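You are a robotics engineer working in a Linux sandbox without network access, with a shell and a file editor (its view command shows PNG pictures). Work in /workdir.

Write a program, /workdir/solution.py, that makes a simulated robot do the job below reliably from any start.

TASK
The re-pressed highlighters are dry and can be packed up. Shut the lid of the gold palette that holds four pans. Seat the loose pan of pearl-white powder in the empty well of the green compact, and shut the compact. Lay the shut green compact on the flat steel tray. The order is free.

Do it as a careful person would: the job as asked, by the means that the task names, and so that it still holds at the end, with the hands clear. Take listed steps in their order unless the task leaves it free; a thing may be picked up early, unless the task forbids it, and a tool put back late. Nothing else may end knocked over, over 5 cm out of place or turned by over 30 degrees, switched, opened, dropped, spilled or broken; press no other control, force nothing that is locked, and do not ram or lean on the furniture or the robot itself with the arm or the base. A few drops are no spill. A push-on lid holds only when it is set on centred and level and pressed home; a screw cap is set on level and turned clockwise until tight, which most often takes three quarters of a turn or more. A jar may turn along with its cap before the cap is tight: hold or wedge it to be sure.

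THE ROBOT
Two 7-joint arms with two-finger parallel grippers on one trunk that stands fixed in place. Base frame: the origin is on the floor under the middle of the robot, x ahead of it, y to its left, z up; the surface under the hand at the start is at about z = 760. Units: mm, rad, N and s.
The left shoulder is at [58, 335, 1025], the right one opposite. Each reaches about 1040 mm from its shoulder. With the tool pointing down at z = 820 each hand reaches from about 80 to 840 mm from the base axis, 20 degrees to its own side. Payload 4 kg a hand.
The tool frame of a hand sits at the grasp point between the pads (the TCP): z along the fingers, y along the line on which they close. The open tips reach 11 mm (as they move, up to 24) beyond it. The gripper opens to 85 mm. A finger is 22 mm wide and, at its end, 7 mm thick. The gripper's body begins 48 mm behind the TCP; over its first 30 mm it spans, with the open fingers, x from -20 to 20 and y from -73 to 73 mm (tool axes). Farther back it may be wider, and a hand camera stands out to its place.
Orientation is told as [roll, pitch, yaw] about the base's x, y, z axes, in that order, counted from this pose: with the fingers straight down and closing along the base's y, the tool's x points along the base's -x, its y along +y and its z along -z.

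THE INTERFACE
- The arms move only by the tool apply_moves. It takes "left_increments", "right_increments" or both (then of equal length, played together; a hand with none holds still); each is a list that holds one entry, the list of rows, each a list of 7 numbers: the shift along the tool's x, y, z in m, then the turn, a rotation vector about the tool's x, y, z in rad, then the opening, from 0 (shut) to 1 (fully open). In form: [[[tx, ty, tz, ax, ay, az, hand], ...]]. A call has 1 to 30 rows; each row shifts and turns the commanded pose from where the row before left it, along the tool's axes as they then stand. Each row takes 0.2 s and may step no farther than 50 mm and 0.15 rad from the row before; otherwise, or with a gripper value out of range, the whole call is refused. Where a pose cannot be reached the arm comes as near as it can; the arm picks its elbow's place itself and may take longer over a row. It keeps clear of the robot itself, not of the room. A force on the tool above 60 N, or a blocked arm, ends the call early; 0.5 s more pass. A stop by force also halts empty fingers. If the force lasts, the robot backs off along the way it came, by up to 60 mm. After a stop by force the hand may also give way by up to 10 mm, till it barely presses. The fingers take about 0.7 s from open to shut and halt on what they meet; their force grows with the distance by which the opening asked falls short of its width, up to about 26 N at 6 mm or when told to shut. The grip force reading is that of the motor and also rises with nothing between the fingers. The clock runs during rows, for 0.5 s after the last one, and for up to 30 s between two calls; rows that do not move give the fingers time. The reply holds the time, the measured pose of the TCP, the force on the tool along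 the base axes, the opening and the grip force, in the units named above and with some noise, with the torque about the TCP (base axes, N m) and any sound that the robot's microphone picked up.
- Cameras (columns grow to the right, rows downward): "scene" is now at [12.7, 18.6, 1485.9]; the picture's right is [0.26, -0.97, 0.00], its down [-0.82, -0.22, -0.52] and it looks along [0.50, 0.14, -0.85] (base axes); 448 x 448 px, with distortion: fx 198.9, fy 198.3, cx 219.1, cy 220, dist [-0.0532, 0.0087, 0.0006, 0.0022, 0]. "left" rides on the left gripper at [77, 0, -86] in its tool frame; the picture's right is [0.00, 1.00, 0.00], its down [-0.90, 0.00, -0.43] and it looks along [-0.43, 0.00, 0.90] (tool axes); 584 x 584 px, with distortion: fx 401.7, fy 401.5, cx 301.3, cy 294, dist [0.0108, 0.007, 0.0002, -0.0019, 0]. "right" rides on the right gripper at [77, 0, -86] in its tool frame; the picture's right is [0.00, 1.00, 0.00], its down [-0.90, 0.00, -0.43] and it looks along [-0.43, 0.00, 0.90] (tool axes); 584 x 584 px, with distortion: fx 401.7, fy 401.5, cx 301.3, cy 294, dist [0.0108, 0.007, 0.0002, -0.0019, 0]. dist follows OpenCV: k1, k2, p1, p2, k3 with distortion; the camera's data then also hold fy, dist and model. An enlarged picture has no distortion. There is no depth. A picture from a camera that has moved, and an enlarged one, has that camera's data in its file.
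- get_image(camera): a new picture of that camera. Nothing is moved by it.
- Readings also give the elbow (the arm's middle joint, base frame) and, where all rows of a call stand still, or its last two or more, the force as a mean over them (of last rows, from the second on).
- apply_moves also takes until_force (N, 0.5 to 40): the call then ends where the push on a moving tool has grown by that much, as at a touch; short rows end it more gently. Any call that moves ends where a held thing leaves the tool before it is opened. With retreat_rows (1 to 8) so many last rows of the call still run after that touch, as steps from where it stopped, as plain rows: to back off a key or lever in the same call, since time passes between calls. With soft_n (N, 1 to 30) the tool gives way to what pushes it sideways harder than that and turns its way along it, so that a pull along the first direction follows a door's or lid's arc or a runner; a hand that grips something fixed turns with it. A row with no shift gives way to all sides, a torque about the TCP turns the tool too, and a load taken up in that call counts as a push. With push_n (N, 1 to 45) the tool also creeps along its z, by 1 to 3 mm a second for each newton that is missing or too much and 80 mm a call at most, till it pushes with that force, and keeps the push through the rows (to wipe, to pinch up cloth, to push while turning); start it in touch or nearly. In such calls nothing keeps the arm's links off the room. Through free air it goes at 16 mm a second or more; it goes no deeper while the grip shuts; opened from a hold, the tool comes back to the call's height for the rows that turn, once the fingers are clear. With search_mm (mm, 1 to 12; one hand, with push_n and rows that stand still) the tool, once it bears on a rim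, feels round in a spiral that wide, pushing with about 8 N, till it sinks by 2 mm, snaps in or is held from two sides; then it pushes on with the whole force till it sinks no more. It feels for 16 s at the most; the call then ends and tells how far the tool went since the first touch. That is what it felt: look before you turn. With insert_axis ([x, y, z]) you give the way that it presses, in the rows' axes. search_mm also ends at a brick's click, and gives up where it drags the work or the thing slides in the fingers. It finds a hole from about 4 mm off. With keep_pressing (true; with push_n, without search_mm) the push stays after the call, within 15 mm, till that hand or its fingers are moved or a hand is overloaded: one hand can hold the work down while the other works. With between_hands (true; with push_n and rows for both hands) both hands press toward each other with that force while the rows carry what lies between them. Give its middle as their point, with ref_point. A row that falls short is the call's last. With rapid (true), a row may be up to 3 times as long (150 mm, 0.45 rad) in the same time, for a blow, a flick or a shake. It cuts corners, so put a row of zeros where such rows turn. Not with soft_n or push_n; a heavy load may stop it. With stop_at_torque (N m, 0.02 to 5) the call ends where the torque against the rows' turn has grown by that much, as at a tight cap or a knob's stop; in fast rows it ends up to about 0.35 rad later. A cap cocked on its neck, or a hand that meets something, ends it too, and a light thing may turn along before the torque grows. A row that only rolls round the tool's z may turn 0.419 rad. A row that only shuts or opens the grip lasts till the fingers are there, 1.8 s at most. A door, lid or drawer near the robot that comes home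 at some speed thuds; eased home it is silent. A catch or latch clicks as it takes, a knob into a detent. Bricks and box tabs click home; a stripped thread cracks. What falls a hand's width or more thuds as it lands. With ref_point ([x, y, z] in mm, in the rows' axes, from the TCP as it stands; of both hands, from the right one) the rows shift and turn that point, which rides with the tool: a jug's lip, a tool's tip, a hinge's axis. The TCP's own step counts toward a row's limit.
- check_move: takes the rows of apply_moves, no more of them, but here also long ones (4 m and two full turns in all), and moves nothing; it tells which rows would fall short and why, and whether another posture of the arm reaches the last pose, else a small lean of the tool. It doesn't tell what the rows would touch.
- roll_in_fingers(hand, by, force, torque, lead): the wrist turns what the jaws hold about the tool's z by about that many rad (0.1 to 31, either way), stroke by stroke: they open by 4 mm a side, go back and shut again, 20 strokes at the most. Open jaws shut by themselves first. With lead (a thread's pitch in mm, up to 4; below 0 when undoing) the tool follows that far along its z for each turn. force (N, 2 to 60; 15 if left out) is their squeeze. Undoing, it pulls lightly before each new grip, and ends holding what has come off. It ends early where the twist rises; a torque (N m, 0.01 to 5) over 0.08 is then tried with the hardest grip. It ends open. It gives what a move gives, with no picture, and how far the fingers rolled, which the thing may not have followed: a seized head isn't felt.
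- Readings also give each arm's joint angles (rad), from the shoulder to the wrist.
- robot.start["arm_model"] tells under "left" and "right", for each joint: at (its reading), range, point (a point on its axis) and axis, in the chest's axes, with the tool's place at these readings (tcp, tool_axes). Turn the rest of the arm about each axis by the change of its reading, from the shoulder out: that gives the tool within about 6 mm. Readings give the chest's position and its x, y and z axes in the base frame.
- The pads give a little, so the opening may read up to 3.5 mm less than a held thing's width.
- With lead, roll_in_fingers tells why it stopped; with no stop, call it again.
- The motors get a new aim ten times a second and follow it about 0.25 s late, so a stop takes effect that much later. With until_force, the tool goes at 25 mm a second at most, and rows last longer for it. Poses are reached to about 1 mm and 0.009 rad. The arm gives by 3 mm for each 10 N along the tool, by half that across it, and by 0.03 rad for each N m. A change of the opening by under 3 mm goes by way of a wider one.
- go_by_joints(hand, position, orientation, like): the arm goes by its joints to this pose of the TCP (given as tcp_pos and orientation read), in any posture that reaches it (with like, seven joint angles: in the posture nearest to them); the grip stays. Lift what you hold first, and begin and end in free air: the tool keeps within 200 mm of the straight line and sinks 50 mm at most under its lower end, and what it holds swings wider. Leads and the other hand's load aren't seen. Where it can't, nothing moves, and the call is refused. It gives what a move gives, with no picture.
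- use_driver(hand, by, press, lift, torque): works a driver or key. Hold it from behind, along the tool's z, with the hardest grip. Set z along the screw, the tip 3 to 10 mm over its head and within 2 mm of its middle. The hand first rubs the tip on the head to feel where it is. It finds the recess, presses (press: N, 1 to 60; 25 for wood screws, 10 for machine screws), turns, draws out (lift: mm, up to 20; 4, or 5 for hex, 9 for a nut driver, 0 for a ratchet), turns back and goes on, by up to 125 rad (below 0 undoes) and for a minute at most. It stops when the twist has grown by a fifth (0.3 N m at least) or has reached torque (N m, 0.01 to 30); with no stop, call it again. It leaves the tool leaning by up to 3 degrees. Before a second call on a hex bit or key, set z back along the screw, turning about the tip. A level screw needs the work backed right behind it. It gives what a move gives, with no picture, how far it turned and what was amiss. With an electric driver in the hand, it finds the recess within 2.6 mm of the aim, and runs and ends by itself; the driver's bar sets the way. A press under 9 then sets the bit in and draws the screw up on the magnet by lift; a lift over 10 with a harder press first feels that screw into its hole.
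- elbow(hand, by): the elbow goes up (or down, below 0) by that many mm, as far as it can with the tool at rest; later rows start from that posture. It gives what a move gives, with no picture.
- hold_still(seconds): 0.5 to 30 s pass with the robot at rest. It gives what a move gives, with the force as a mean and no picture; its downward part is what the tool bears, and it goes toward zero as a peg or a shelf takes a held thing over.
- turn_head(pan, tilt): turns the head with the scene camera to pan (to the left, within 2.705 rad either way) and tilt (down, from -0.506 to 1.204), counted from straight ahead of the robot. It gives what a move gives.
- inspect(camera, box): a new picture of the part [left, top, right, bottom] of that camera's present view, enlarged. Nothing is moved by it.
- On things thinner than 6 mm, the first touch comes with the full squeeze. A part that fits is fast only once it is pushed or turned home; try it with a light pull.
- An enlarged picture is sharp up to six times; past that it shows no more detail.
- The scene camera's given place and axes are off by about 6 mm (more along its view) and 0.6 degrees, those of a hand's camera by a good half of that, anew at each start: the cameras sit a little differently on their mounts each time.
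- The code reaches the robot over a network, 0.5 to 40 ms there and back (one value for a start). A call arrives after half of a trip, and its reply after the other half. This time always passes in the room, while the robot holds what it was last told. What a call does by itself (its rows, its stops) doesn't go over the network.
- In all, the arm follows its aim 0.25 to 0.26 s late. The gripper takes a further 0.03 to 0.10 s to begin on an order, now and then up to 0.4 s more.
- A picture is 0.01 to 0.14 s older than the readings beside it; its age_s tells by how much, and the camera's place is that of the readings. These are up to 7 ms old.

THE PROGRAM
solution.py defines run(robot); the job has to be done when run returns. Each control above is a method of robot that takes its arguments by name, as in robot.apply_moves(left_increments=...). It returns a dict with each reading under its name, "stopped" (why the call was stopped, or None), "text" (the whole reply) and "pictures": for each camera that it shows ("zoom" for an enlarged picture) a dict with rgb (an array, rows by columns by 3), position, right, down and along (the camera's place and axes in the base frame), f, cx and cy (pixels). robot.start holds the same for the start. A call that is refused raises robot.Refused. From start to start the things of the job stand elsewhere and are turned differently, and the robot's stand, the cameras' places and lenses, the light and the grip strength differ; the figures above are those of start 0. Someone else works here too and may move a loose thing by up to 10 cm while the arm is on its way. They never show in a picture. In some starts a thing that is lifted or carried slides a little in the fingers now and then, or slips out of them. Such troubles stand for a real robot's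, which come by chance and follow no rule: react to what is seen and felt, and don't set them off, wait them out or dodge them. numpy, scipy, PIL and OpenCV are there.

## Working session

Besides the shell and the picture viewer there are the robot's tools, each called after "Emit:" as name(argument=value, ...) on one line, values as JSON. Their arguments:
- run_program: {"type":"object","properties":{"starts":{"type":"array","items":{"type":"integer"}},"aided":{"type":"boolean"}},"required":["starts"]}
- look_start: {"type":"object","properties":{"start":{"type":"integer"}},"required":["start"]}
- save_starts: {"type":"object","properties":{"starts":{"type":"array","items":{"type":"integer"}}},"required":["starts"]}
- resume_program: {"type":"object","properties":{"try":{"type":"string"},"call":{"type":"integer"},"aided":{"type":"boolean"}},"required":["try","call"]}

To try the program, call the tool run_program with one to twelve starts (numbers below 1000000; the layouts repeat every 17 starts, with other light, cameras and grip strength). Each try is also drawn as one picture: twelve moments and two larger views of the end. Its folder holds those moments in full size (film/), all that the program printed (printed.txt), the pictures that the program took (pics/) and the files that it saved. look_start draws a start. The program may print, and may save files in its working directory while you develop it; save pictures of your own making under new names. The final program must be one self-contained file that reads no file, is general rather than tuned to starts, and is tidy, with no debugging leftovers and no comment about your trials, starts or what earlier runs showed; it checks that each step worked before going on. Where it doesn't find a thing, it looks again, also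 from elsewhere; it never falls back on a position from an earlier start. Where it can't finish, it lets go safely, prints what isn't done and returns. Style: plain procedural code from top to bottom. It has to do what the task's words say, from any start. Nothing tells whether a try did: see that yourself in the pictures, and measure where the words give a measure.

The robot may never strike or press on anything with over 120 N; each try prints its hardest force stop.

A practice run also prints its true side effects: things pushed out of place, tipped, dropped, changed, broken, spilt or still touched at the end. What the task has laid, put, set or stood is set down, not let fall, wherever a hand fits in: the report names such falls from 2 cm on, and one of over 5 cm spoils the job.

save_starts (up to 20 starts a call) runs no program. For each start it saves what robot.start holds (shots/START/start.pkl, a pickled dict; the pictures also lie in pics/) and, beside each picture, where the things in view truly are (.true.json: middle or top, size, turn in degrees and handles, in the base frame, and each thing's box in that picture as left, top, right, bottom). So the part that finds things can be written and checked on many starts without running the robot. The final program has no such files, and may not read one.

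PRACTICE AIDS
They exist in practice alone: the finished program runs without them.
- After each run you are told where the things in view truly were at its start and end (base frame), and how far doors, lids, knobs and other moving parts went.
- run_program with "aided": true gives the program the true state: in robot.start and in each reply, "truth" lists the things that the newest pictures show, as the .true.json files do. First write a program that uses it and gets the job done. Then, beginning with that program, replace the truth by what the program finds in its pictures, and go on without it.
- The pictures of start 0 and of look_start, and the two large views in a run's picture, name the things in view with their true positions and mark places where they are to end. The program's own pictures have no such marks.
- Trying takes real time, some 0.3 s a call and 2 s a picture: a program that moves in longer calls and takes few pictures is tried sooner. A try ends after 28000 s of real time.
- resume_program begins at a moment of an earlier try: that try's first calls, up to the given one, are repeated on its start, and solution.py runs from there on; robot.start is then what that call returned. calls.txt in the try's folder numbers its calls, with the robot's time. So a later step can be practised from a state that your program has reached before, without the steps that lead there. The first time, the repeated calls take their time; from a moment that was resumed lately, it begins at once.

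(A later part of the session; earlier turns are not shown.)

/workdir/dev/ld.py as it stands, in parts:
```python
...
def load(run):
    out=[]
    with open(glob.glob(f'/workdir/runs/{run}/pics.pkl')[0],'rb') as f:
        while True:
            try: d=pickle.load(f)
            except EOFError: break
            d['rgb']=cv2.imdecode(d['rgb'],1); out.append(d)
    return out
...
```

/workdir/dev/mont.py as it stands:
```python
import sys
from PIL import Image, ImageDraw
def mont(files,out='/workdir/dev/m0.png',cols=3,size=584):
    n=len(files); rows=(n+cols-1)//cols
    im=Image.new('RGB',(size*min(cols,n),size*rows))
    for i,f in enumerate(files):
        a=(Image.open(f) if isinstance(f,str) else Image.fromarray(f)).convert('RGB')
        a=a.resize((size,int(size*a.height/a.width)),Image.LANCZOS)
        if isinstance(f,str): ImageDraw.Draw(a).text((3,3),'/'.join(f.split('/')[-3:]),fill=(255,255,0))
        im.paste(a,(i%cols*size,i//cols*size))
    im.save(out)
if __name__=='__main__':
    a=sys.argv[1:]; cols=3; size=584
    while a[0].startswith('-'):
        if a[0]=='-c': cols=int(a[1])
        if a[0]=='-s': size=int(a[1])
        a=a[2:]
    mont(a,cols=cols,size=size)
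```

```bash
cd /workdir/dev; cat p4_job.py; cat p9_dbg.py; cat ld3.py
```

```text
# ---------------------------------------------------------------- lids

def push_lid(robot, name, holds):
    """Follows a lid down with the fingertips and presses it home; tells whether it got there.

    holds lists the ways to hold the hand for it, as (hand, axes).
    """
    place, thing = WHERE[name], THINGS[name]
    length, thick = thing["lid"]
    fingers = 8.0
    tip = corners((-11, 11), (-fingers / 2 - 7, fingers / 2 + 7), (tip_reach(fingers),))

    def against(angle, axes, off=0.0):
        foot, outward, normal = to_world(place, on_lid(name, angle, [[0, 0, 0], [1, 0, 0], [0, 0, 1]]))
        outward, normal = outward - foot, normal - foot
        reach, depth = (tip @ axes.T @ outward).max(), (tip @ axes.T @ normal).min()
        sideways = heading(place[3] + np.pi / 2) * (heading(place[3] + np.pi / 2) @ axes @ tip.mean(0))
        return foot + outward * (length - 3 - reach) + normal * (thick + off - depth) - sideways, axes

    def arc(axes):
        behind = against(LID[name] + 0.1, axes, 12)
        sweep = [against(angle, axes) for angle in np.linspace(max(LID[name], 0.15), 0.15, 9)]
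        return [(behind[0] + UP * 45, axes), behind] + sweep + [against(0, axes, 4)]

    plan = choose([(hand, arc(axes)) for hand, axes in holds])
    if not plan:
        return False
    hand, poses, joints = plan
    travel(robot, hand, *poses[0], joints)
    grip(robot, hand, fingers)
    home = False
    if not move(robot, hand, poses[1:2], 5, until_force=4) and not move(robot, hand, poses[2:], 5, until_force=10):
        top = place[2] + thing["hinge"][1] + thick
        home = abs(touch_down(robot, hand, top - 4, force=5) - top) < 1.8
    shift(robot, hand, UP * 40)
    return home


def tilt_lid(robot):
    """Takes the compact's lid by its edges and turns it forward, since a push would slide the compact."""
    place, options = WHERE["compact"], []
    for lean in (-0.35, -0.65, -0.05):
        for yaw in (place[3], place[3] + np.pi)[lean > -0.1:]:
            poses = []
            for angle in np.linspace(LID["compact"], 1.0, 7):
                axes = downward(yaw, lean + THINGS["compact"]["open"] - angle, place[3])
                poses.append((to_world(place, on_lid("compact", angle, (44, 0, 2.6))) - 9 * axes[:, 2], axes))
            poses.insert(0, (poses[0][0] - 40 * poses[0][1][:, 2], poses[0][1]))
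            options += [(hand, poses) for hand in nearest_first(place)]
    plan = choose(options)
    if not plan:
        return move_aside(robot)
    hand, poses, joints = plan
    travel(robot, hand, *poses[0], joints)
    if not move(robot, hand, poses[1:2], 5, until_force=3):
        grip(robot, hand, THINGS["compact"]["size"][1] - 6)
        log("  lid gap", gap(hand))  #D
        if holding(hand, "compact"):
            move(robot, hand, poses[2:], 4)
        grip(robot, hand, OPEN)
    shift(robot, hand, -35 * AIM[hand][1][:, 2])


# ---------------------------------------------------------------- carrying

def holding(hand, name):
    return -4 < gap(hand) - THINGS[name]["size"][1] < 3


def lid_distance(points):
    """How far points in the base frame lie from the compact's lid."""
    length, thick = THINGS["compact"]["lid"]
    middle, *ends = on_lid("compact", LID["compact"], np.vstack([np.zeros(3), np.eye(3)]) + (length / 2, 0, thick / 2))
    local = (to_local(WHERE["compact"], points) - middle) @ (ends - middle).T
    half = (length / 2 + 2, THINGS["compact"]["size"][1] / 2, thick / 2)
    return np.linalg.norm(np.maximum(abs(local) - half, 0), axis=-1)


def clears_lid(poses):
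    """Whether the fingers, open for the pan, pass the compact's lid in all these poses."""
    body = np.vstack([corners((-11, 0, 11), np.linspace(-39, 39, 9), (21, 11, 1)),
                      corners((-18, 0, 18), np.linspace(-62, 62, 13), (-10, -25, -40))])
    return all(lid_distance(body @ axes.T + position).min() > 4 for position, axes in poses)


def plan_carry(name, ways, yaws):
    """Chooses how to carry a thing low over the table: (hand, poses, joints) or None.

    ways are lists of points to pass; yaws are pairs of the hand's yaw at the start and at the end.
    """
    start, options = WHERE[name], []
    level = TABLE + CARRY + tip_reach(THINGS[name]["size"][1])
    for way in ways:
        points = [np.r_[start[:2], level]]
        for goal in way:
            count = int(distance(points[-1], goal) / 20) + 2
            points += list(np.linspace(points[-1], np.r_[goal[:2], level], count)[1:])
        points = np.array(points)
        free = lid_distance(points + UP * 20) > 68 if name == "pan" else np.ones(len(points), bool)
        progress = np.cumsum(np.r_[0, (free[1:] & free[:-1]) + 1e-3])
        brink = min(start[0], points[-1, 0], 450)
        cost = len(points) + 0.2 * (np.maximum(brink - points[:, 0], 0) + np.maximum(points[:, 0] - 700, 0)).sum()
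        for first, last in yaws:
            short = wrap(last - first)
            for swing in (short, short - np.copysign(2 * np.pi, short)):
                poses = [(point, downward(first + swing * share))
                         for point, share in zip(points, progress / progress[-1])]
                descent = [(poses[0][0] + UP * z, poses[0][1]) for z in (-CARRY, 15, 30)]
                if name != "pan" or clears_lid(descent + poses):
                    options.append((cost + 2 * abs(swing), poses))
    options.sort(key=lambda option: option[0])
    return choose([(hand, poses) for _, poses in options[:8] for hand in nearest_first(start)])


def measure(robot, hand, name):
    """Renews a thing's place from close above it; False if it is no longer there."""
    picture, before = take(robot, hand), WHERE[name]
    score, place, _ = detect(plan_view([picture], before, 130, 1.0), name, (LID[name],))
    log("measure", name, round(score, 2), None if place is None else place.round(2))  #D
    if score < 0.45:
        return False
    if name == "pan":
        position, axes, share = fit_edges(close_up(robot, picture, place[:3], 45), rectangle(*POWDER, WHITE),
                                          place[:3], turn(UP * place[3]), [4, 4, 6, 0.05, 0.05, 0.1], (5, 2.5, 1, 1))
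        log("  fit", position.round(2), axes[:, 2].round(2), round(share, 2))  #D
        if share > 0.6:
            place = np.r_[position, np.arctan2(axes[1, 0], axes[0, 0])]
    place[3] = before[3] + wrap(2 * (place[3] - before[3])) / 2
    WHERE[name] = place
    return distance(place, before) < 14 and abs(place[3] - before[3]) < 0.25


def reach_for(robot, name, plan, opening, back=0.0):
    """Brings the fingers, this far open, to just above the sides of a thing; False if it has moved."""
    hand, poses, joints = plan
    position, axes = poses[0]
    travel(robot, hand, np.r_[position[:2], TABLE + 85], axes, joints)
    yaw = WHERE[name][3]
    if not measure(robot, hand, name):
        return False
    place = WHERE[name]
    axes = turn(UP * (place[3] - yaw)) @ axes
    above = to_world(place, (-back, 0, THINGS[name]["size"][2] + 8 + tip_reach(opening)))
    GRIP[hand] = opening
    move(robot, hand, [(np.r_[above[:2], TABLE + 85], axes), (above + UP * 8, axes)], 15)
    return not move(robot, hand, [(above, axes)], 3, until_force=3)


def pick(robot, name, plan):
    """Takes a thing by its short sides, feeling for what it lies on, and lifts it a little."""
    hand, width = plan[0], THINGS[name]["size"][1]
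    if reach_for(robot, name, plan, min(width + 13, OPEN), 6.0 if LID[name] > 0 else 0.0):
        floor = touch_down(robot, hand, TABLE - 4)
        spare = 0.4 if name == "pan" and floor > TABLE + 3 else 1.4
        shift(robot, hand, UP * (floor + spare + tip_reach(width) - pose(hand)[0][2]))
        grip(robot, hand, width - 5.5)
        log("  gripped", gap(hand), NOW[hand + "_grasp_force"], round(tips_level(hand), 2))  #D
        if holding(hand, name):
            shift(robot, hand, UP * (max(TABLE + CARRY, floor + 7) - tips_level(hand)), 5)
            if holding(hand, name):
                return True
        grip(robot, hand, min(width + 13, OPEN))
    rise(robot, hand)
    return False


def carry(robot, name, hand, poses):
    """Carries the held thing through the poses; if it slips out, notes where and lifts the hand away."""
    stopped = move(robot, hand, poses, 20)
    WHERE[name] = np.r_[pose(hand)[0][:2], TABLE, WHERE[name][3]]
    if holding(hand, name) and not stopped:
        return True
    log("  LOST", gap(hand), stopped)  #D
    put_down(robot, name, hand)
    return False


def put_down(robot, name, hand):
    """Lowers what the hand may hold till it touches, lets go and lifts the hand away."""
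    if holding(hand, name):
        touch_down(robot, hand, TABLE - 3)
    grip(robot, hand, min(THINGS[name]["size"][1] + 9, OPEN))
    shift(robot, hand, UP * 20, 8)
    rise(robot, hand)


def move_aside(robot):
    """Sets the compact down on a bare spot that both hands reach."""
    survey(robot)
    clutter = 1 - cv2.blur(MAP["bare"].astype(np.float32), (int(150 / MAP["scale"]),) * 2)
    place, spots = WHERE["compact"], []
    for point in corners(range(480, 641, 20), range(-240, 241, 20), (TABLE,)):
        if max(distance(point, shoulder(hand)) for hand in SIDE) < 680 and distance(point, place) > 60:
            row, column = ((point[:2] - MAP["origin"]) / MAP["scale"]).astype(int)
            crowd = max(0, 170 - distance(point, WHERE["pan"])) if distance(place, WHERE["pan"]) > 15 else 0
            spots.append((distance(point, place) + 4000 * clutter[row, column] + 10 * crowd, tuple(point)))
    log("aside", min(spots))  #D
    yaws = [(place[3] + flip, end + flip) for flip in (0, np.pi) for end in (np.pi / 2, -np.pi / 2)]
    plan = plan_carry("compact", [[min(spots)[1]]], yaws)
    if not plan:
        raise RuntimeError("the compact is out of reach")
    if pick(robot, "compact", plan) and carry(robot, "compact", plan[0], plan[1][1:]):
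        put_down(robot, "compact", plan[0])


# ---------------------------------------------------------------- the pan and its well

def plan_pan():
    """A way for the pan, round the lid, to the front of the well; None if the compact must move first."""
    pan, compact = WHERE["pan"], WHERE["compact"]
    pads = to_local(compact, to_world(pan, corners((-11, 0, 11), (-39, -32, -25, 25, 32, 39), (0,))))
    depth, width, _ = THINGS["compact"]["size"]
    beside = (abs(to_local(compact, pan[:3])[:2]) > (depth / 2 + 5, width / 2 + 5)).any()
    if beside and (abs(pads[:, :2]) < (depth / 2 + 3, width / 2 + 3)).all(1).any():
        return None
    away = pan[:3] - to_world(compact, (37, 0, 0))
    ways = [[], [(-70, 0, 0)]]
    for y in (-115, 115):
        ways += [[(-22, y, 0)], [(125, y, 0), (-22, y, 0)]]
    ways = [first + list(to_world(compact, way + [(-22, 0, 0)]))
            for way in ways for first in ([], [pan[:3] + 50 * away / np.linalg.norm(away)])]
    return plan_carry("pan", ways, [(pan[3], compact[3]), (pan[3] + np.pi, compact[3])])


def sight_well(robot, hand, reaches):
    """Measures the held pan and the well in one picture.

    Gives the tool's pose in which the pan hangs 1.5 mm above the deck, square over the well,
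    or None if either is not made out.
    """
    picture = take(robot, hand)
    tcp, tool = picture["tool"]
    guess = tcp + tool @ (0, 0, tip_reach(gap(hand)) + 1.4)
    zoom = close_up(robot, picture, (guess + WHERE["compact"][:3]) / 2, 52)
    pan, tilted, share = fit_edges(unmasked(zoom), rectangle(*POWDER, WHITE), guess, tool @ downward(0),
                                   [5, 1, 2, 0.01, 0.08, 0.01], (5, 2, 1, 1))
    depth, width, height = THINGS["pan"]["size"]
    zoom["held"] = corners((-depth / 2 - 1, depth / 2 + 1), (-width / 2, width / 2), (-0.5, height + 1)) @ tilted.T + pan
    place = WHERE["compact"]
    well, turned, seen = fit_edges(zoom, rectangle(*WELL, DARK, 2.5), place[:3], turn(UP * place[3]),
                                   [reaches[0], reaches[0], 0.3, 0.001, 0.001, 0.015 * reaches[0]], reaches)
    log("  sight pan", ((pan - tcp) @ tool).round(2), rotation_vector(tool.T @ tilted @ downward(0)).round(3), round(share, 2), "well", well.round(2), (well - place[:3]).round(2), round(np.arctan2(turned[1, 0], turned[0, 0]) - place[3], 3), round(seen, 2))  #D
    if share < 0.5 or seen < 0.6:
        return None
    WHERE["compact"] = np.r_[well[:2], place[2], np.arctan2(turned[1, 0], turned[0, 0])]
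    twist = turn(UP * wrap(WHERE["compact"][3] - np.arctan2(tilted[1, 0], tilted[0, 0])))
    lowest = min(zoom["held"][:, 2].min() + 0.5, tips_level(hand))
    position = well + twist @ (tcp - pan - tilted[:, 2] * 2)
    return np.r_[position[:2], tcp[2] - lowest + TABLE + WELL[2] + 1.5], twist @ tool


def insert_pan(robot, hand):
    """Lines the held pan up with the well and lowers it till the fingertips rest on the deck."""
    goal = sight_well(robot, hand, (5, 2, 1, 1))
    if goal is None:
        return put_down(robot, "pan", hand)
    for _ in range(3):
        position, axes = goal
        if not carry(robot, "pan", hand, [(position + UP * 3, axes)]):
            return
        settle(robot, hand, position, axes)
        level = touch_down(robot, hand, TABLE + WELL[2] - 2)
        log("  off", (pose(hand)[0] - position).round(2))  #D
        if level < TABLE + WELL[2] + 0.7 or not holding(hand, "pan"):
            break
        shift(robot, hand, UP * 6, 3)
        if not carry(robot, "pan", hand, [(AIM[hand][0] - 22 * heading(WHERE["compact"][3]), AIM[hand][1])]):
            return
        goal = sight_well(robot, hand, (3, 1.5, 1)) or goal
    WHERE["pan"] = WHERE["compact"].copy()
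    put_down(robot, "pan", hand)


def pan_is_seated(robot):
    """Whether the pan lies in the well: it is seen there, and the fingertips find it no higher than the deck."""
    pan, compact = WHERE["pan"], WHERE["compact"]
    if distance(pan, compact) > 7 or abs(np.sin(pan[3] - compact[3])) > 0.15:
        return False
    plan = choose([(hand, [(compact[:3] + UP * 30, downward(compact[3] + flip))])
                   for flip in (0, np.pi) for hand in nearest_first(compact)])
    if not plan:
        return False
    seated = reach_for(robot, "pan", plan, THINGS["pan"]["size"][1] - 5) and \
        touch_down(robot, plan[0], TABLE + WELL[2] - 3) < TABLE + WELL[2] + 0.9
    shift(robot, plan[0], UP * 20, 8)
    return seated


# ---------------------------------------------------------------- the job

def shut_palette(robot):
    home = False
    for _ in range(5):
        find(robot, "palette")
        place = WHERE["palette"]
        if home and LID["palette"] == 0:
            return
        holds = []
        for lean in (0.5, 0.7, 0.9):
            for hand in nearest_first(place):
                along = place[3] + np.copysign(np.pi / 2, wrap(bearing(hand, place) - place[3]))
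                holds.append((hand, downward(along + np.pi, lean, along)))
        home = push_lid(robot, "palette", holds)
    raise RuntimeError("the palette's lid did not stay down")


def seat_pan(robot):
    for _ in range(9):
        find(robot, "compact")
        find(robot, "pan")
        if pan_is_seated(robot):
            return
        plan = plan_pan()
        if not plan:
            move_aside(robot)
        elif pick(robot, "pan", plan) and carry(robot, "pan", plan[0], plan[1][1:]):
            insert_pan(robot, plan[0])
    raise RuntimeError("the pan did not go into the well")


def shut_compact(robot):
    home = False
    for _ in range(8):
        find(robot, "compact")
        place = WHERE["compact"]
        if home and LID["compact"] == 0:
            return
        if LID["compact"] > 1.3:
            tilt_lid(robot)
        else:
            home = push_lid(robot, "compact", [(hand, downward(place[3] + flip))
                                               for flip in (0, np.pi) for hand in nearest_first(place)])
    raise RuntimeError("the compact's lid did not stay down")


def lay_on_tray(robot):
    for _ in range(8):
        find(robot, "tray")
        find(robot, "compact")
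        tray, place = WHERE["tray"], WHERE["compact"]
        depth, width, _ = THINGS["compact"]["size"]
        outline = to_local(tray, to_world(place, corners((-depth / 2, depth / 2), (-width / 2, width / 2), (0,))))
        if (abs(outline[:, :2]) < np.array(THINGS["tray"]["size"][:2]) / 2 - 10).all():
            return
        yaws = [(place[3] + a, tray[3] + b) for a in (0, np.pi) for b in (0, np.pi)]
        plan = plan_carry("compact", [[tray]], yaws)
        if not plan:
            move_aside(robot)
        elif pick(robot, "compact", plan) and carry(robot, "compact", plan[0], plan[1][1:]):
            take(robot, plan[0])  #D
            put_down(robot, "compact", plan[0])
    raise RuntimeError("the compact did not come to lie on the tray")


def attempt(robot, steps):
    """Does steps that build on one another; at a failure it lets go and prints what is left undone."""
    for index, (step, _) in enumerate(steps):
        try:
            log("=====", step.__name__)  #D
            step(robot)
        except (RuntimeError, robot.Refused) as trouble:
            for hand in SIDE:
                for name in ("pan", "compact"):
                    if holding(hand, name) and GRIP[hand] < gap(hand) - 1:
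                        put_down(robot, name, hand)
            print(f"Not done: {'; '.join(words for _, words in steps[index:])} ({trouble}).")
            return


def run(robot):
    note(robot.start)
    read_arms(robot.start)
    for hand in SIDE:
        AIM[hand], GRIP[hand], MOUNT[hand] = pose(hand), OPEN, []
        learn_tint([prepared(robot.start["pictures"][hand], hand)])
    survey(robot)
    attempt(robot, [(shut_palette, "shutting the palette")])
    attempt(robot, [(seat_pan, "seating the pan"), (shut_compact, "shutting the compact"),
                    (lay_on_tray, "laying the compact on the tray")])
    for hand in SIDE:
        park(robot, hand)


import pickle
np.set_printoptions(precision=2, suppress=True, linewidth=200)
COUNT = [0]


def log(*words):
    print(f"[{NOW.get('t', 0):6.1f}]", *words)


def keep(picture):
    d = dict(picture, where={k: v.copy() for k, v in WHERE.items()}, lids=dict(LID), t=NOW["t"], mounts=list(MOUNT[picture["camera"]]), tint=TINT.get(picture["camera"]))
    d["rgb"] = cv2.imencode(".png", d["rgb"])[1]
    with open("pics.pkl", "ab") as f:
        pickle.dump(d, f)
    log("  pic", COUNT[0]); COUNT[0] += 1
import sys; sys.path.insert(0,'/workdir')
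from ld import *
import time
exec(''.join(open('/workdir/dev/'+f).read() for f in ('p0_head.py','p1_vis.py','p2_edge.py','p3_move.py','p4_job.py')))
def log(*a): print(*a)
def cor(p): return remounted(p,np.median(p['mounts'],axis=0)) if p['mounts'] else p
def draw(p,edges,pos,R,im=None,col=(255,0,0)):
    im=p['rgb'].copy() if im is None else im
    for a,b,_,s in edges:
        uv=project(p,np.array([a,b])@R.T+pos)
        for t in np.linspace(0,1,12): cv2.circle(im,tuple(((uv[0]+t*(uv[1]-uv[0]))*16).astype(int)),12,col,-1,cv2.LINE_AA,4)
    return im
if __name__=='__main__':
    P=load(sys.argv[1]); idx=[int(i) for i in sys.argv[2:]]
    mont([P[i]['rgb'] for i in idx],cols=min(3,len(idx)) if len(idx)!=4 else 2,size=584 if len(idx)<=6 else 450)
```

```bash
cd /workdir; ls runs; grep -v -e choose -e 'pic ' -e 'force on the tool changed' runs/008_start19/printed.txt | cut -c1-220 | head -150
```

```text
002_start1
003_start3
004_start2
005_start2
006_start2
007_start0
007_start1
007_start10
007_start5
007_start8
007_start9
008_start17
008_start19
009_start17
[  16.6] ===== shut_palette
[  16.6] map palette 0.72 [780.    60.   765.    -1.53]
[  22.3]   mount left [-0.55  2.19  2.66 -0.17 -0.03 -0.02] 0.94
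[  22.3] spot palette 0.78 [787.5  55.5 765.   -1.5] 1.78
[  38.2]   stopped None click
[  41.0]   touch 778.18 [0.1, 0.1, 3.2]
[  47.1]   mount left [-0.85  2.52  1.69  0.02  0.02  0.11] 0.94
[  47.1] spot palette 0.68 [789.    57.   765.     1.63] 0.0
[  47.1] ===== seat_pan
[  47.1] map compact 0.72 [ 566.   -200.    760.     -1.68]
[  56.8]   mount right [-1.17 -0.09 -5.81  0.39 -0.27 -0.32] 0.94
[  56.8] spot compact 0.81 [ 567.5  -203.    760.     -1.67] 1.9
[  56.8] map pan 0.72 [ 502.  -404.   760.     1.1]
[  60.2]   mount right [-1.31 -0.4  -5.72  0.28 -0.03 -0.42] 0.91
[  60.2] spot pan 0.84 [ 505.   -408.5   760.      1.25] 0.0
[  66.5]   mount right [-2.05 -0.31 -5.78  0.32  0.09 -0.27] 1.0
[  66.5] measure pan 0.83 [ 506.   -409.5   760.      1.18]
[  66.5]   fit [ 506.35 -408.98  760.54] [-0. -0.  1.] 1.0
[  73.6]   touch 759.84 [-0.2, 0.4, 0.6]
[  75.7]   gripped 49.1 25.6 761.11
[  78.5]   stopped stopped in row 6 (right hand): the held thing left the tool; the commanded pose is now the measured one None
[  78.5]   LOST 46.2 stopped in row 6 (right hand): the held thing left the tool; the commanded pose is now the measured one
[  81.7]   touch 763.89 [-1.0, 0.7, 0.4]
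[  91.3]   mount right [-1.04 -0.25 -5.78  0.43 -0.15 -0.31] 0.94
[  91.3] spot compact 0.81 [ 567.5  -203.    760.     -1.66] 1.88
[  95.4]   mount right [-1.15 -0.56 -5.7   0.27 -0.25 -0.35] 1.0
[  95.4] spot pan 0.84 [ 558.8  -387.4   760.      1.25] 0.0
[ 102.4] measure pan 0.83 [ 560.8  -389.4   760.      1.29]
[ 102.4]   fit [ 560.89 -388.27  760.34] [-0. -0.  1.] 1.0
[ 109.1]   touch 759.74 [0.7, -0.3, -1.0]
[ 111.9]   gripped 48.7 25.7 760.74
[ 117.4]   stopped stopped in row 19 (right hand): the held thing left the tool; the commanded pose is now the measured one None
[ 117.4]   LOST 42.0 stopped in row 19 (right hand): the held thing left the tool; the commanded pose is now the measured one
[ 126.5] spot compact 0.8 [ 566.   -203.    760.     -1.61] 1.92
[ 130.0] spot pan 0.83 [ 658.7  -187.9   760.      1.44] 0.0
[ 135.9] measure pan 0.83 [ 659.7 -189.9  760.     1.4]
[ 135.9]   fit [ 660.52 -187.87  760.36] [ 0. -0.  1.] 1.0
[ 142.8]   touch 759.82 [0.3, 0.1, -0.1]
[ 144.8]   gripped 48.8 25.7 760.46
[ 148.1]   sight pan [ 0.46  0.47 20.85] [ 0.   -0.13 -0.  ] 1.0 well [ 568.23 -203.67  759.66] [ 2.23 -0.67 -0.34] -0.035 1.0
[ 152.1]   settled 3 [ 0.26  0.05 -0.08] [-0. -0.  0.]
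[ 154.1]   touch 767.86 [-0.2, 0.4, -0.8]
[ 154.1]   off [-0.44  1.75 -3.28]
[ 155.0]   touch 767.86 [0.0, 0.0, 0.6]
[ 164.3] spot compact 0.67 [ 566.73 -203.67  760.     -1.67] 1.9
[ 166.8] spot pan 0.86 [ 565.23 -203.67  760.      1.56] 0.0
[ 172.6] measure pan 0.81 [ 567.23 -206.67  760.      1.48]
[ 172.6]   fit [ 567.69 -203.32  764.05] [0.04 0.05 1.  ] 1.0
[ 178.5]   touch 767.66 [-0.3, -1.0, 0.7]
[ 179.9] ===== shut_compact
[ 181.4]   ASTRAY [ 568.8 -205.8  926.2] [ 567.1 -201.7  925. ] [0.246, 0.606, 0.023, 1.41, -0.021, 1.126, 1.169]
[ 186.4] spot compact 0.67 [ 566.73 -203.67  760.     -1.65] 1.9
[ 198.5]   lid gap 72.1
[ 210.0] spot compact 0.63 [ 566.73 -203.67  760.     -1.71] 1.1
[ 225.1]   stopped None click
[ 227.3]   touch 773.19 [-0.3, 0.4, 0.9]
[ 234.7] spot compact 0.8 [ 568.23 -202.17  760.      1.46] 0.0
[ 234.7] ===== lay_on_tray
[ 234.7] map tray 0.84 [466.   194.   760.     0.65]
[ 243.3]   mount left [ 0.73  3.43  0.89 -0.03 -0.22  2.33] 0.72
[ 243.3] spot tray 0.93 [470.5  192.5  760.     0.64] 0.0
[ 251.5] spot compact 0.8 [ 568.23 -202.17  760.      1.47] 0.0
[ 257.8] measure compact 0.83 [ 567.23 -201.17  760.      1.45]
[ 265.6]   touch 759.98 [0.7, 0.1, 0.7]
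[ 268.2]   gripped 72.1 26.0 761.24
[ 277.7]   touch 762.54 [0.0, 0.5, 0.1]
[ 291.5]   mount left [ 0.47  2.52  1.28 -0.13 -0.5   1.35] 0.72
[ 291.5] spot tray 0.86 [470.5  192.5  760.     0.64] 0.0
[ 293.6]   mount left [ 0.52  2.96 -0.51  0.63 -0.16  0.28] 0.72
[ 293.6] spot compact 0.88 [470.1  191.1  760.     0.65] 0.0
```

```bash
cd /workdir; cat dev/x1.py; cut -c1-200 runs/009*/printed.txt | head -80; cat shots/2/*.true.json | head -c 3000
```

```text
def run(robot):
    note(robot.start); read_arms(robot.start)
    for hand in SIDE: AIM[hand], GRIP[hand], MOUNT[hand] = pose(hand), OPEN, []
    h='right'; p=np.array([480,-145,830.]); R=downward(-1.55)
    travel(robot,h,p,R,best_posture(h,[(p,R)])[1])
    def show(tag): print(tag,(pose(h)[0]-p).round(1),'err',(pose(h)[0]-AIM[h][0]).round(1),(1000*rotation_vector(pose(h)[1]@AIM[h][1].T)).round(0),NOW[h+'_joint angles'])
    show('start')
    for ax in range(3):
        for s in [1]*7+[-1]*7:
            shift(robot,h,np.eye(3)[ax]*0.35*s); show('xyz'[ax]+'+-'[s<0])
    for k in range(3):
        note(robot.hold_still(seconds=1)); show('still')
    rng=np.random.default_rng(0)
    for k in range(6):
        g=p+rng.normal(size=3)*4
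        move(robot,h,[(g,R)],5); show('go')
        move(robot,h,[(g+np.array([1,1,1])*a,R) for a in (3,-2.5,2,-1.6,1.2,-0.9,0.6,-0.3,0) for _ in range(2)],10); show('  dither')
start [ 0.  -1.3  0. ] err [ 0.  -1.3  0. ] [2. 4. 0.] [0.38, 0.618, -0.04, 1.768, 0.03, 0.759, 1.155]
x+ [ 0.  -1.3  0.3] err [-0.4 -1.3  0.3] [2. 2. 0.] [0.38, 0.618, -0.04, 1.768, 0.03, 0.759, 1.155]
x+ [ 0.9 -1.   0.5] err [ 0.2 -1.   0.5] [2. 4. 0.] [0.38, 0.62, -0.04, 1.765, 0.03, 0.761, 1.155]
x+ [ 0.9 -1.   0.6] err [-0.2 -1.   0.6] [2. 2. 0.] [0.38, 0.62, -0.04, 1.765, 0.03, 0.761, 1.155]
x+ [ 0.6 -0.1  0.3] err [-0.8 -0.1  0.3] [2. 2. 0.] [0.382, 0.62, -0.04, 1.765, 0.031, 0.761, 1.154]
x+ [1.4 0.3 0.4] err [-0.4  0.3  0.4] [2. 4. 0.] [0.382, 0.621, -0.04, 1.761, 0.031, 0.763, 1.154]
x+ [1.4 0.3 0.5] err [-0.7  0.3  0.5] [2. 2. 0.] [0.382, 0.62, -0.04, 1.761, 0.031, 0.763, 1.154]
x+ [1.4 0.3 0.5] err [-1.1  0.3  0.5] [2. 2. 0.] [0.382, 0.62, -0.04, 1.761, 0.031, 0.763, 1.154]
x- [ 2.1 -0.6  0.4] err [-0.  -0.6  0.4] [2. 2. 0.] [0.38, 0.62, -0.042, 1.761, 0.031, 0.763, 1.155]
x- [1.6 0.3 0.4] err [-0.2  0.3  0.4] [2. 2. 0.] [0.382, 0.62, -0.04, 1.761, 0.031, 0.763, 1.154]
x- [ 1.  -0.9  0.5] err [-0.4 -0.9  0.5] [2. 2. 0.] [0.379, 0.618, -0.042, 1.765, 0.031, 0.761, 1.155]
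x- [0.7 0.  0.6] err [-0.4  0.   0.6] [2. 2. 0.] [0.382, 0.618, -0.042, 1.763, 0.031, 0.761, 1.154]
x- [0.7 0.  0.6] err [-0.   0.   0.6] [2. 2. 0.] [0.382, 0.618, -0.042, 1.763, 0.031, 0.761, 1.154]
x- [-0.3 -0.3  0.7] err [-0.7 -0.3  0.7] [2. 2. 0.] [0.382, 0.616, -0.042, 1.768, 0.031, 0.759, 1.154]
x- [-0.8  0.5  0.7] err [-0.8  0.5  0.7] [2. 2. 0.] [0.384, 0.616, -0.042, 1.766, 0.031, 0.761, 1.15]
y+ [-0.8  0.4  0.7] err [-0.8  0.1  0.7] [2. 2. 0.] [0.384, 0.616, -0.042, 1.766, 0.031, 0.761, 1.15]
y+ [-0.8  0.4  0.7] err [-0.8 -0.3  0.7] [2. 2. 0.] [0.384, 0.616, -0.042, 1.766, 0.031, 0.761, 1.15]
y+ [0.3 0.8 0.6] err [ 0.3 -0.2  0.6] [2. 4. 0.] [0.384, 0.62, -0.042, 1.763, 0.031, 0.763, 1.15]
y+ [0.3 0.8 0.7] err [ 0.3 -0.6  0.7] [2. 2. 0.] [0.384, 0.618, -0.042, 1.763, 0.031, 0.763, 1.15]
y+ [0.3 0.8 0.7] err [ 0.3 -0.9  0.7] [2. 2. 0.] [0.384, 0.618, -0.042, 1.763, 0.031, 0.763, 1.15]
y+ [-0.1  1.9  0.8] err [-0.1 -0.2  0.8] [2. 2. 0.] [0.386, 0.618, -0.042, 1.763, 0.031, 0.763, 1.148]
y+ [-0.2  1.9  0.8] err [-0.2 -0.5  0.8] [2. 2. 0.] [0.386, 0.618, -0.042, 1.763, 0.031, 0.763, 1.148]
y- [1.2 1.4 1.8] err [ 1.2 -0.7  1.8] [2. 2. 0.] [0.384, 0.618, -0.042, 1.759, 0.031, 0.766, 1.15]
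y- [1.  1.4 0.6] err [ 1.  -0.3  0.6] [2. 4. 0.] [0.384, 0.62, -0.042, 1.759, 0.031, 0.764, 1.15]
y- [0.1 0.8 0.9] err [ 0.1 -0.6  0.9] [2. 2. 0.] [0.384, 0.618, -0.042, 1.763, 0.031, 0.763, 1.15]
y- [0.1 0.7 0.8] err [ 0.1 -0.3  0.8] [2. 2. 0.] [0.384, 0.618, -0.042, 1.763, 0.031, 0.763, 1.15]
y- [0.1 0.7 0.8] err [0.1 0.  0.8] [2. 2. 0.] [0.384, 0.618, -0.042, 1.763, 0.031, 0.763, 1.15]
y- [ 0.5 -0.3  0.8] err [ 0.5 -0.7  0.8] [2. 2. 0.] [0.38, 0.618, -0.042, 1.763, 0.031, 0.763, 1.154]
y- [ 0.5 -0.3  0.8] err [ 0.5 -0.3  0.8] [2. 2. 0.] [0.38, 0.618, -0.042, 1.763, 0.031, 0.763, 1.154]
z+ [ 0.5 -0.2  0.8] err [ 0.5 -0.2  0.4] [2. 2. 0.] [0.38, 0.618, -0.042, 1.763, 0.031, 0.763, 1.154]
z+ [ 0.7 -0.1  1.8] err [ 0.7 -0.1  1.1] [2. 2. 0.] [0.38, 0.616, -0.042, 1.763, 0.031, 0.764, 1.154]
z+ [-0.1 -0.6  2. ] err [-0.1 -0.6  0.9] [2. 2. 0.] [0.38, 0.614, -0.042, 1.766, 0.031, 0.763, 1.152]
z+ [ 0.  -0.4  3. ] err [ 0.  -0.4  1.6] [2. 2. 0.] [0.38, 0.613, -0.044, 1.765, 0.031, 0.766, 1.152]
z+ [-0.1 -0.5  2.8] err [-0.1 -0.5  1. ] [2. 2. 0.] [0.38, 0.613, -0.044, 1.765, 0.031, 0.766, 1.152]
z+ [ 0.  -0.5  2.8] err [ 0.  -0.5  0.7] [2. 2. 0.] [0.38, 0.613, -0.044, 1.765, 0.031, 0.766, 1.152]
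z+ [ 0.8 -0.3  2.9] err [ 0.8 -0.3  0.4] [2. 4. 0.] [0.38, 0.614, -0.044, 1.761, 0.031, 0.768, 1.152]
z- [ 0.8 -0.3  3. ] err [ 0.8 -0.3  0.9] [2. 2. 0.] [0.38, 0.614, -0.044, 1.761, 0.031, 0.768, 1.152]
z- [ 0.3 -0.4  2.5] err [ 0.3 -0.4  0.7] [2. 2. 0.] [0.38, 0.614, -0.044, 1.763, 0.031, 0.766, 1.152]
z- [ 0.3 -0.3  1.4] err [ 0.3 -0.3 -0. ] [2. 4. 0.] [0.38, 0.616, -0.044, 1.765, 0.033, 0.764, 1.152]
z- [ 0.4 -0.3  1.6] err [ 0.4 -0.3  0.5] [2. 2. 0.] [0.38, 0.616, -0.044, 1.763, 0.033, 0.764, 1.152]
z- [ 0.4 -0.3  1.5] err [ 0.4 -0.3  0.8] [2. 2. 0.] [0.38, 0.616, -0.044, 1.763, 0.033, 0.764, 1.152]
z- [ 0.2 -0.3  0.2] err [ 0.2 -0.3 -0.1] [2. 4. 0.] [0.38, 0.618, -0.044, 1.765, 0.033, 0.761, 1.152]
z- [ 0.3 -0.3  0.4] err [ 0.3 -0.3  0.4] [2. 2. 0.] [0.38, 0.618, -0.044, 1.765, 0.033, 0.761, 1.152]
still [ 0.3 -0.3  0.3] err [ 0.3 -0.3  0.3] [2. 2. 0.] [0.38, 0.618, -0.044, 1.765, 0.033, 0.761, 1.152]
still [ 0.3 -0.2  0.3] err [ 0.3 -0.2  0.3] [2. 2. 0.] [0.38, 0.618, -0.044, 1.765, 0.033, 0.761, 1.152]
still [ 0.3 -0.3  0.3] err [ 0.3 -0.3  0.3] [2. 2. 0.] [0.38, 0.618, -0.044, 1.765, 0.033, 0.761, 1.152]
go [-0.2 -1.6  2.7] err [-0.7 -1.1  0.1] [2. 2. 0.] [0.377, 0.613, -0.044, 1.766, 0.033, 0.764, 1.154]
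  dither [ 0.3 -1.1  2.7] err [-0.2 -0.6  0.1] [-5. -2.  0.] [0.386, 0.613, -0.04, 1.766, 0.042, 0.763, 1.141]
go [ 0.6 -1.8  1.4] err [ 0.2  0.3 -0. ] [-5. -2.  0.] [0.384, 0.616, -0.04, 1.766, 0.042, 0.761, 1.143]
  dither [ 0.7 -2.2  0.9] err [ 0.3 -0.1 -0.5] [-5. -2.  0.] [0.393, 0.616, -0.026, 1.768, 0.031, 0.759, 1.154]
go [ 4.   3.4 -3.2] err [-1.2 -0.4 -0.4] [-5. -2.  0.] [0.401, 0.632, -0.026, 1.752, 0.031, 0.759, 1.145]
  dither [ 4.1  2.6 -3. ] err [-1.1 -1.2 -0.2] [-5. -2.  0.] [0.398, 0.63, -0.03, 1.752, 0.035, 0.757, 1.145]
go [-5.  -2.4  0. ] err [ 0.1  0.1 -0.2] [-5. -3.  0.] [0.394, 0.607, -0.031, 1.787, 0.035, 0.745, 1.145]
  dither [-4.9 -2.6  0.6] err [ 0.2 -0.1  0.4] [-5. -2.  0.] [0.391, 0.607, -0.035, 1.787, 0.038, 0.749, 1.143]
go [-8.8 -1.5 -4.4] err [ 0.5 -0.6  0.6] [-5. -2.  0.] [0.396, 0.611, -0.035, 1.801, 0.04, 0.73, 1.136]
  dither [-9.  -1.2 -5.3] err [ 0.3 -0.3 -0.3] [-5. -2.  0.] [0.394, 0.613, -0.038, 1.803, 0.042, 0.728, 1.133]
go [-2.1 -2.2 -1.2] err [ 0.8 -0.   0.1] [-5. -2.  0.] [0.386, 0.616, -0.04, 1.778, 0.044, 0.749, 1.141]
  dither [-2.2 -3.  -1.2] err [ 0.7 -0.8  0.1] [-5. -2.  0.] [0.391, 0.614, -0.03, 1.78, 0.035, 0.747, 1.15]cat: 'shots/2/*.true.json': No such file or directory
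```

```bash
cd /workdir/dev; cat v3.py; cat ld.py; grep -n -B2 -e 'sight' -e ' fit ' ../runs/008_start17/printed.txt | grep -e pic -e sight -e fit | cut -c1-200;  grep -n -B2 -e 'sight' -e ' fit ' ../runs/008_start19/printed.txt | grep -e pic -e sight -e fit | cut -c1-200; ls ../shots/2 ../shots/2/pics
```

```text
from ld3 import *
P=load('008_start17')
for mix in ((-0.6,0,1.5),(-1,0,1.5),(-1.2,0,1.5)):
  print(mix)
  for i in (12,14,16,24,30):
    p=unmasked(cor(P[i])); tcp,tool=P[i]['tool']; E=rectangle(*POWDER,mix)
    if i in(14,16): pos,R=tcp+tool@(0,0,tip_reach(P[i]['gap'])+1.4),tool@downward(0)
    else: pos,R={12:([606.76,-24.49,760],1.43),24:([478.04,-123.87,768],1.6),30:([479,-145.7,766],1.6)}[i]; pos=np.array(pos); R=turn(UP*R)
    a,b,q=fit_edges(p,E,pos,R,[5,1,2,.01,.08,.02],(5,2,1,1)); print('  ',i,(a-pos)@R,(100*rotation_vector(R.T@b)).round(1),q,end=' | ')
    a,b,q=fit_edges(p,E,pos,R,[5,1,2,.0001,.0001,.02],(5,2,1,1)); print((a-pos)@R,q,end=' ')
    rgb=cv2.GaussianBlur(p['rgb'].astype(np.float32),(0,0),1.)
    for e in E:
        f=find_edges(p,rgb,[e],a,b,3); r=(((project(p,f[:,:3]@b.T+a)-f[:,3:5])*f[:,5:7]).sum(1)/(p['f']/np.linalg.norm(a-p['position']))); print(np.median(r).round(2),abs(r).max().round(1),np.median(f[:,7]).round(2),end='; ')
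    print()
import pickle,cv2,glob,numpy as np
from mont import mont
np.set_printoptions(precision=2,suppress=True,linewidth=170)
def load(run):
    out=[]
    with open(glob.glob(f'/workdir/runs/{run}/pics.pkl')[0],'rb') as f:
        while True:
            try: d=pickle.load(f)
            except EOFError: break
            d['rgb']=cv2.imdecode(d['rgb'],1); out.append(d)
    return out
RUNS=['007_start%d'%s for s in (0,1,5,8,9,10)]
67-[ 177.5]   pic 12
68:[ 177.5]   fit [606.76 -24.49 760.1 ] [ 0. -0.  1.] 1.0
72-[ 190.6]   pic 13
73-[ 190.6]   pic 14
74:[ 190.6]   sight pan [ 1.82  0.21 21.7 ] [ 0.   -0.12 -0.01] 1.0 well [ 479.5  -144.33  759.78] [ 1.2   2.07 -0.22] 0.034 1.0
79-[ 201.3]   pic 15
80-[ 201.3]   pic 16
81:[ 201.3]   sight pan [ 2.02  0.1  22.13] [ 0.   -0.12 -0.01] 1.0 well [ 479.57 -144.72  759.02] [ 0.07 -0.38 -0.98] -0.001 1.0
86-[ 211.0]   pic 17
87-[ 211.0]   pic 18
88:[ 211.0]   sight pan [ 1.82 -0.42 22.1 ] [ 0.   -0.12 -0.01] 1.0 well [ 479.11 -145.    758.79] [-0.45 -0.29 -1.21] 0.001 1.0
93-[ 221.6]   pic 19
94-[ 221.6]   pic 20
95:[ 221.6]   sight pan [ 1.62 -0.37 21.92] [ 0.01 -0.12 -0.01] 1.0 well [ 479.02 -145.16  758.91] [-0.09 -0.16 -1.09] -0.0 1.0
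107-[ 239.9]   pic 24
108:[ 239.9]   fit [ 478.04 -123.87  768.32] [-0.    0.15  0.99] 1.0
112-[ 250.6]   pic 25
113-[ 250.6]   pic 26
114:[ 250.6]   sight pan [-0.28  0.28 21.53] [-0.   -0.12  0.  ] 1.0 well [ 479.15 -145.27  758.85] [ 1.63  1.39 -1.15] -0.016 1.0
130-[ 276.9]   pic 30
131:[ 276.9]   fit [ 479.   -145.72  768.09] [-0.02  0.3   0.95] 1.0
150-[ 307.9]   pic 36
151:[ 307.9]   fit [ 645.55 -127.52  760.14] [ 0. -0.  1.] 1.0
155-[ 322.0]   pic 37
156-[ 322.0]   pic 38
157:[ 322.0]   sight pan [ 3.07 -0.07 22.54] [-0.   -0.12 -0.  ] 1.0 well [ 479.17 -143.93  760.06] [0.02 1.34 0.06] -0.026 1.0
162-[ 331.1]   pic 39
163-[ 331.1]   pic 40
164:[ 331.1]   sight pan [ 3.08 -0.14 22.84] [-0.   -0.13 -0.  ] 0.97 well [ 479.93 -144.32  759.19] [ 0.75 -0.39 -0.81] -0.0 1.0
169-[ 341.9]   pic 41
170-[ 341.9]   pic 42
171:[ 341.9]   sight pan [ 2.96  0.06 22.3 ] [-0.   -0.13 -0.  ] 1.0 well [ 479.97 -144.2   759.9 ] [ 0.05  0.13 -0.1 ] -0.001 1.0
176-[ 348.0]   pic 43
177-[ 348.0]   pic 44
178:[ 348.0]   sight pan [ 3.1  -0.27 22.59] [-0.   -0.12 -0.  ] 1.0 well [ 480.07 -144.08  759.79] [ 0.1   0.12 -0.21] 0.0 1.0
193-[ 377.4]   pic 49
194:[ 377.4]   fit [ 480.17 -124.61  768.23] [0.   0.16 0.99] 0.97
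198-[ 388.8]   pic 50
199-[ 388.8]   pic 51
200:[ 388.8]   sight pan [ 0.24  0.08 20.81] [-0.   -0.12 -0.  ] 1.0 well [ 479.81 -144.3   759.42] [-0.26  1.28 -0.58] -0.014 1.0
220-[ 425.9]   pic 56
221:[ 425.9]   fit [ 478.83 -144.22  768.87] [-0.03  0.14  0.99] 1.0
228-[ 436.8]   pic 58
229:[ 436.8]   fit [ 478.75 -143.98  768.47] [-0.03  0.14  0.99] 1.0
233-[ 447.9]   pic 59
234-[ 447.9]   pic 60
235:[ 447.9]   sight pan [ 0.71 -0.3  20.51] [ 0.   -0.12 -0.01] 1.0 well [ 480.01 -144.8   759.72] [ 1.7  -0.5  -0.28] 0.001 1.0
252-[ 471.2]   pic 64
253:[ 471.2]   fit [ 480.81 -144.61  767.94] [0.01 0.31 0.95] 1.0
259-[ 482.4]   pic 66
260:[ 482.4]   fit [ 480.6  -145.24  766.63] [-0.    0.38  0.92] 1.0
264-[ 493.2]   pic 67
265-[ 493.2]   pic 68
266:[ 493.2]   sight pan [-0.44 -0.3  23.65] [ 0.   -0.31 -0.01] 1.0 well [ 480.89 -144.47  759.  ] [ 2.38  1.83 -1.  ] -0.018 1.0
29-[  66.5]   pic 5
30:[  66.5]   fit [ 506.35 -408.98  760.54] [-0. -0.  1.] 1.0
49-[ 102.4]   pic 9
50:[ 102.4]   fit [ 560.89 -388.27  760.34] [-0. -0.  1.] 1.0
65-[ 135.9]   pic 13
66:[ 135.9]   fit [ 660.52 -187.87  760.36] [ 0. -0.  1.] 1.0
70-[ 148.1]   pic 14
71-[ 148.1]   pic 15
72:[ 148.1]   sight pan [ 0.46  0.47 20.85] [ 0.   -0.13 -0.  ] 1.0 well [ 568.23 -203.67  759.66] [ 2.23 -0.67 -0.34] -0.035 1.0
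87-[ 172.6]   pic 19
88:[ 172.6]   fit [ 567.69 -203.32  764.05] [0.04 0.05 1.  ] 1.0
../shots/2:
pics
start.pkl

../shots/2/pics:
000_left.json
000_left.png
000_left.true.json
000_right.json
000_right.png
000_right.true.json
000_scene.json
000_scene.png
000_scene.true.json
```

```bash
cd /workdir/dev; cat > v4.py <<'E'
from ld3 import *
A=load('008_start17'); B=load('008_start19')
mont([A[14]['rgb'],A[30]['rgb'],A[56]['rgb'],B[15]['rgb'],B[19]['rgb'],B[26]['rgb']],cols=3,size=520)
print(A[14]['tint'],B[15]['tint'])
E
python3 v4.py; python3 -c "
import json
d=json.load(open('/workdir/shots/2/pics/000_scene.true.json'))
for t in (d if isinstance(d,list) else d.get('things',d)): print(json.dumps(t)[:260])
"
```

```text
(np.float32(-0.18356419), np.float32(-0.11583185)) (np.float32(-0.1606822), np.float32(-0.1188612))
{"name": "palette lid", "centre": [790.0, 13.0, 804.0], "handles": [[791.0, 4.0, 836.0]], "moves": "turns", "axis": [1.0, 0.05, 0.0], "pivot": [789.0, 24.0, 773.0], "now": 105.0, "shut_open": [0.0, 180.0], "box": [193, 147, 200, 180]}
{"name": "pearl highlighter pan", "centre": [506.0, -409.0, 762.0], "size": [49.0, 28.0, 4.0], "yaw": -21.0, "tilt": 0, "foot_top_z": [760.0, 764.0], "box": [309, 211, 318, 224]}
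{"name": "well of the compact", "top": [568.0, -203.0, 763.0], "size": [51.0, 30.0], "yaw": 175.0}
{"name": "compact lid", "centre": [565.0, -242.0, 792.0], "handles": [[564.0, -250.0, 818.0]], "moves": "turns", "axis": [1.0, -0.08, 0.0], "pivot": [566.0, -230.0, 768.0], "now": 110.1, "shut_open": [0.0, 110.0], "box": [262, 192, 273, 214]}
{"name": "powder compact", "centre": [568.0, -203.0, 764.0], "size": [72.0, 50.0, 8.0], "yaw": 175.0, "tilt": 0, "foot_top_z": [760.0, 768.0], "box": [249, 200, 264, 216]}
{"name": "drying tray", "top": [470.0, 193.0, 761.0], "size": [160.0, 100.0], "yaw": 126.0}
{"name": "drying tray", "centre": [470.0, 193.0, 764.0], "size": [170.0, 110.0, 9.0], "yaw": 126.0, "tilt": 0, "foot_top_z": [760.0, 769.0], "box": [120, 216, 178, 263]}
{"name": "peach highlighter pan", "centre": [742.0, 54.0, 771.0], "size": [49.0, 28.0, 4.0], "yaw": -87.0, "tilt": 0, "foot_top_z": [768.0, 773.0], "box": [187, 175, 194, 180]}
{"name": "copper highlighter pan", "centre": [773.0, 56.0, 771.0], "size": [49.0, 28.0, 4.0], "yaw": -87.0, "tilt": 0, "foot_top_z": [768.0, 773.0]}
{"name": "highlighter palette", "centre": [788.0, 57.0, 770.0], "size": [69.0, 127.0, 11.0], "yaw": -87.0, "tilt": 0, "foot_top_z": [765.0, 776.0], "box": [179, 159, 195, 183]}
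{"name": "lipstick cap", "centre": [785.0, 185.0, 775.0], "size": [19.0, 19.0, 44.0], "yaw": 86.0, "tilt": 90, "foot_top_z": [765.0, 785.0]}
{"name": "pan tamper", "centre": [800.0, -345.0, 789.0], "size": [44.0, 27.0, 58.0], "yaw": -75.0, "tilt": 0, "foot_top_z": [760.0, 818.0], "box": [273, 153, 284, 167]}
```

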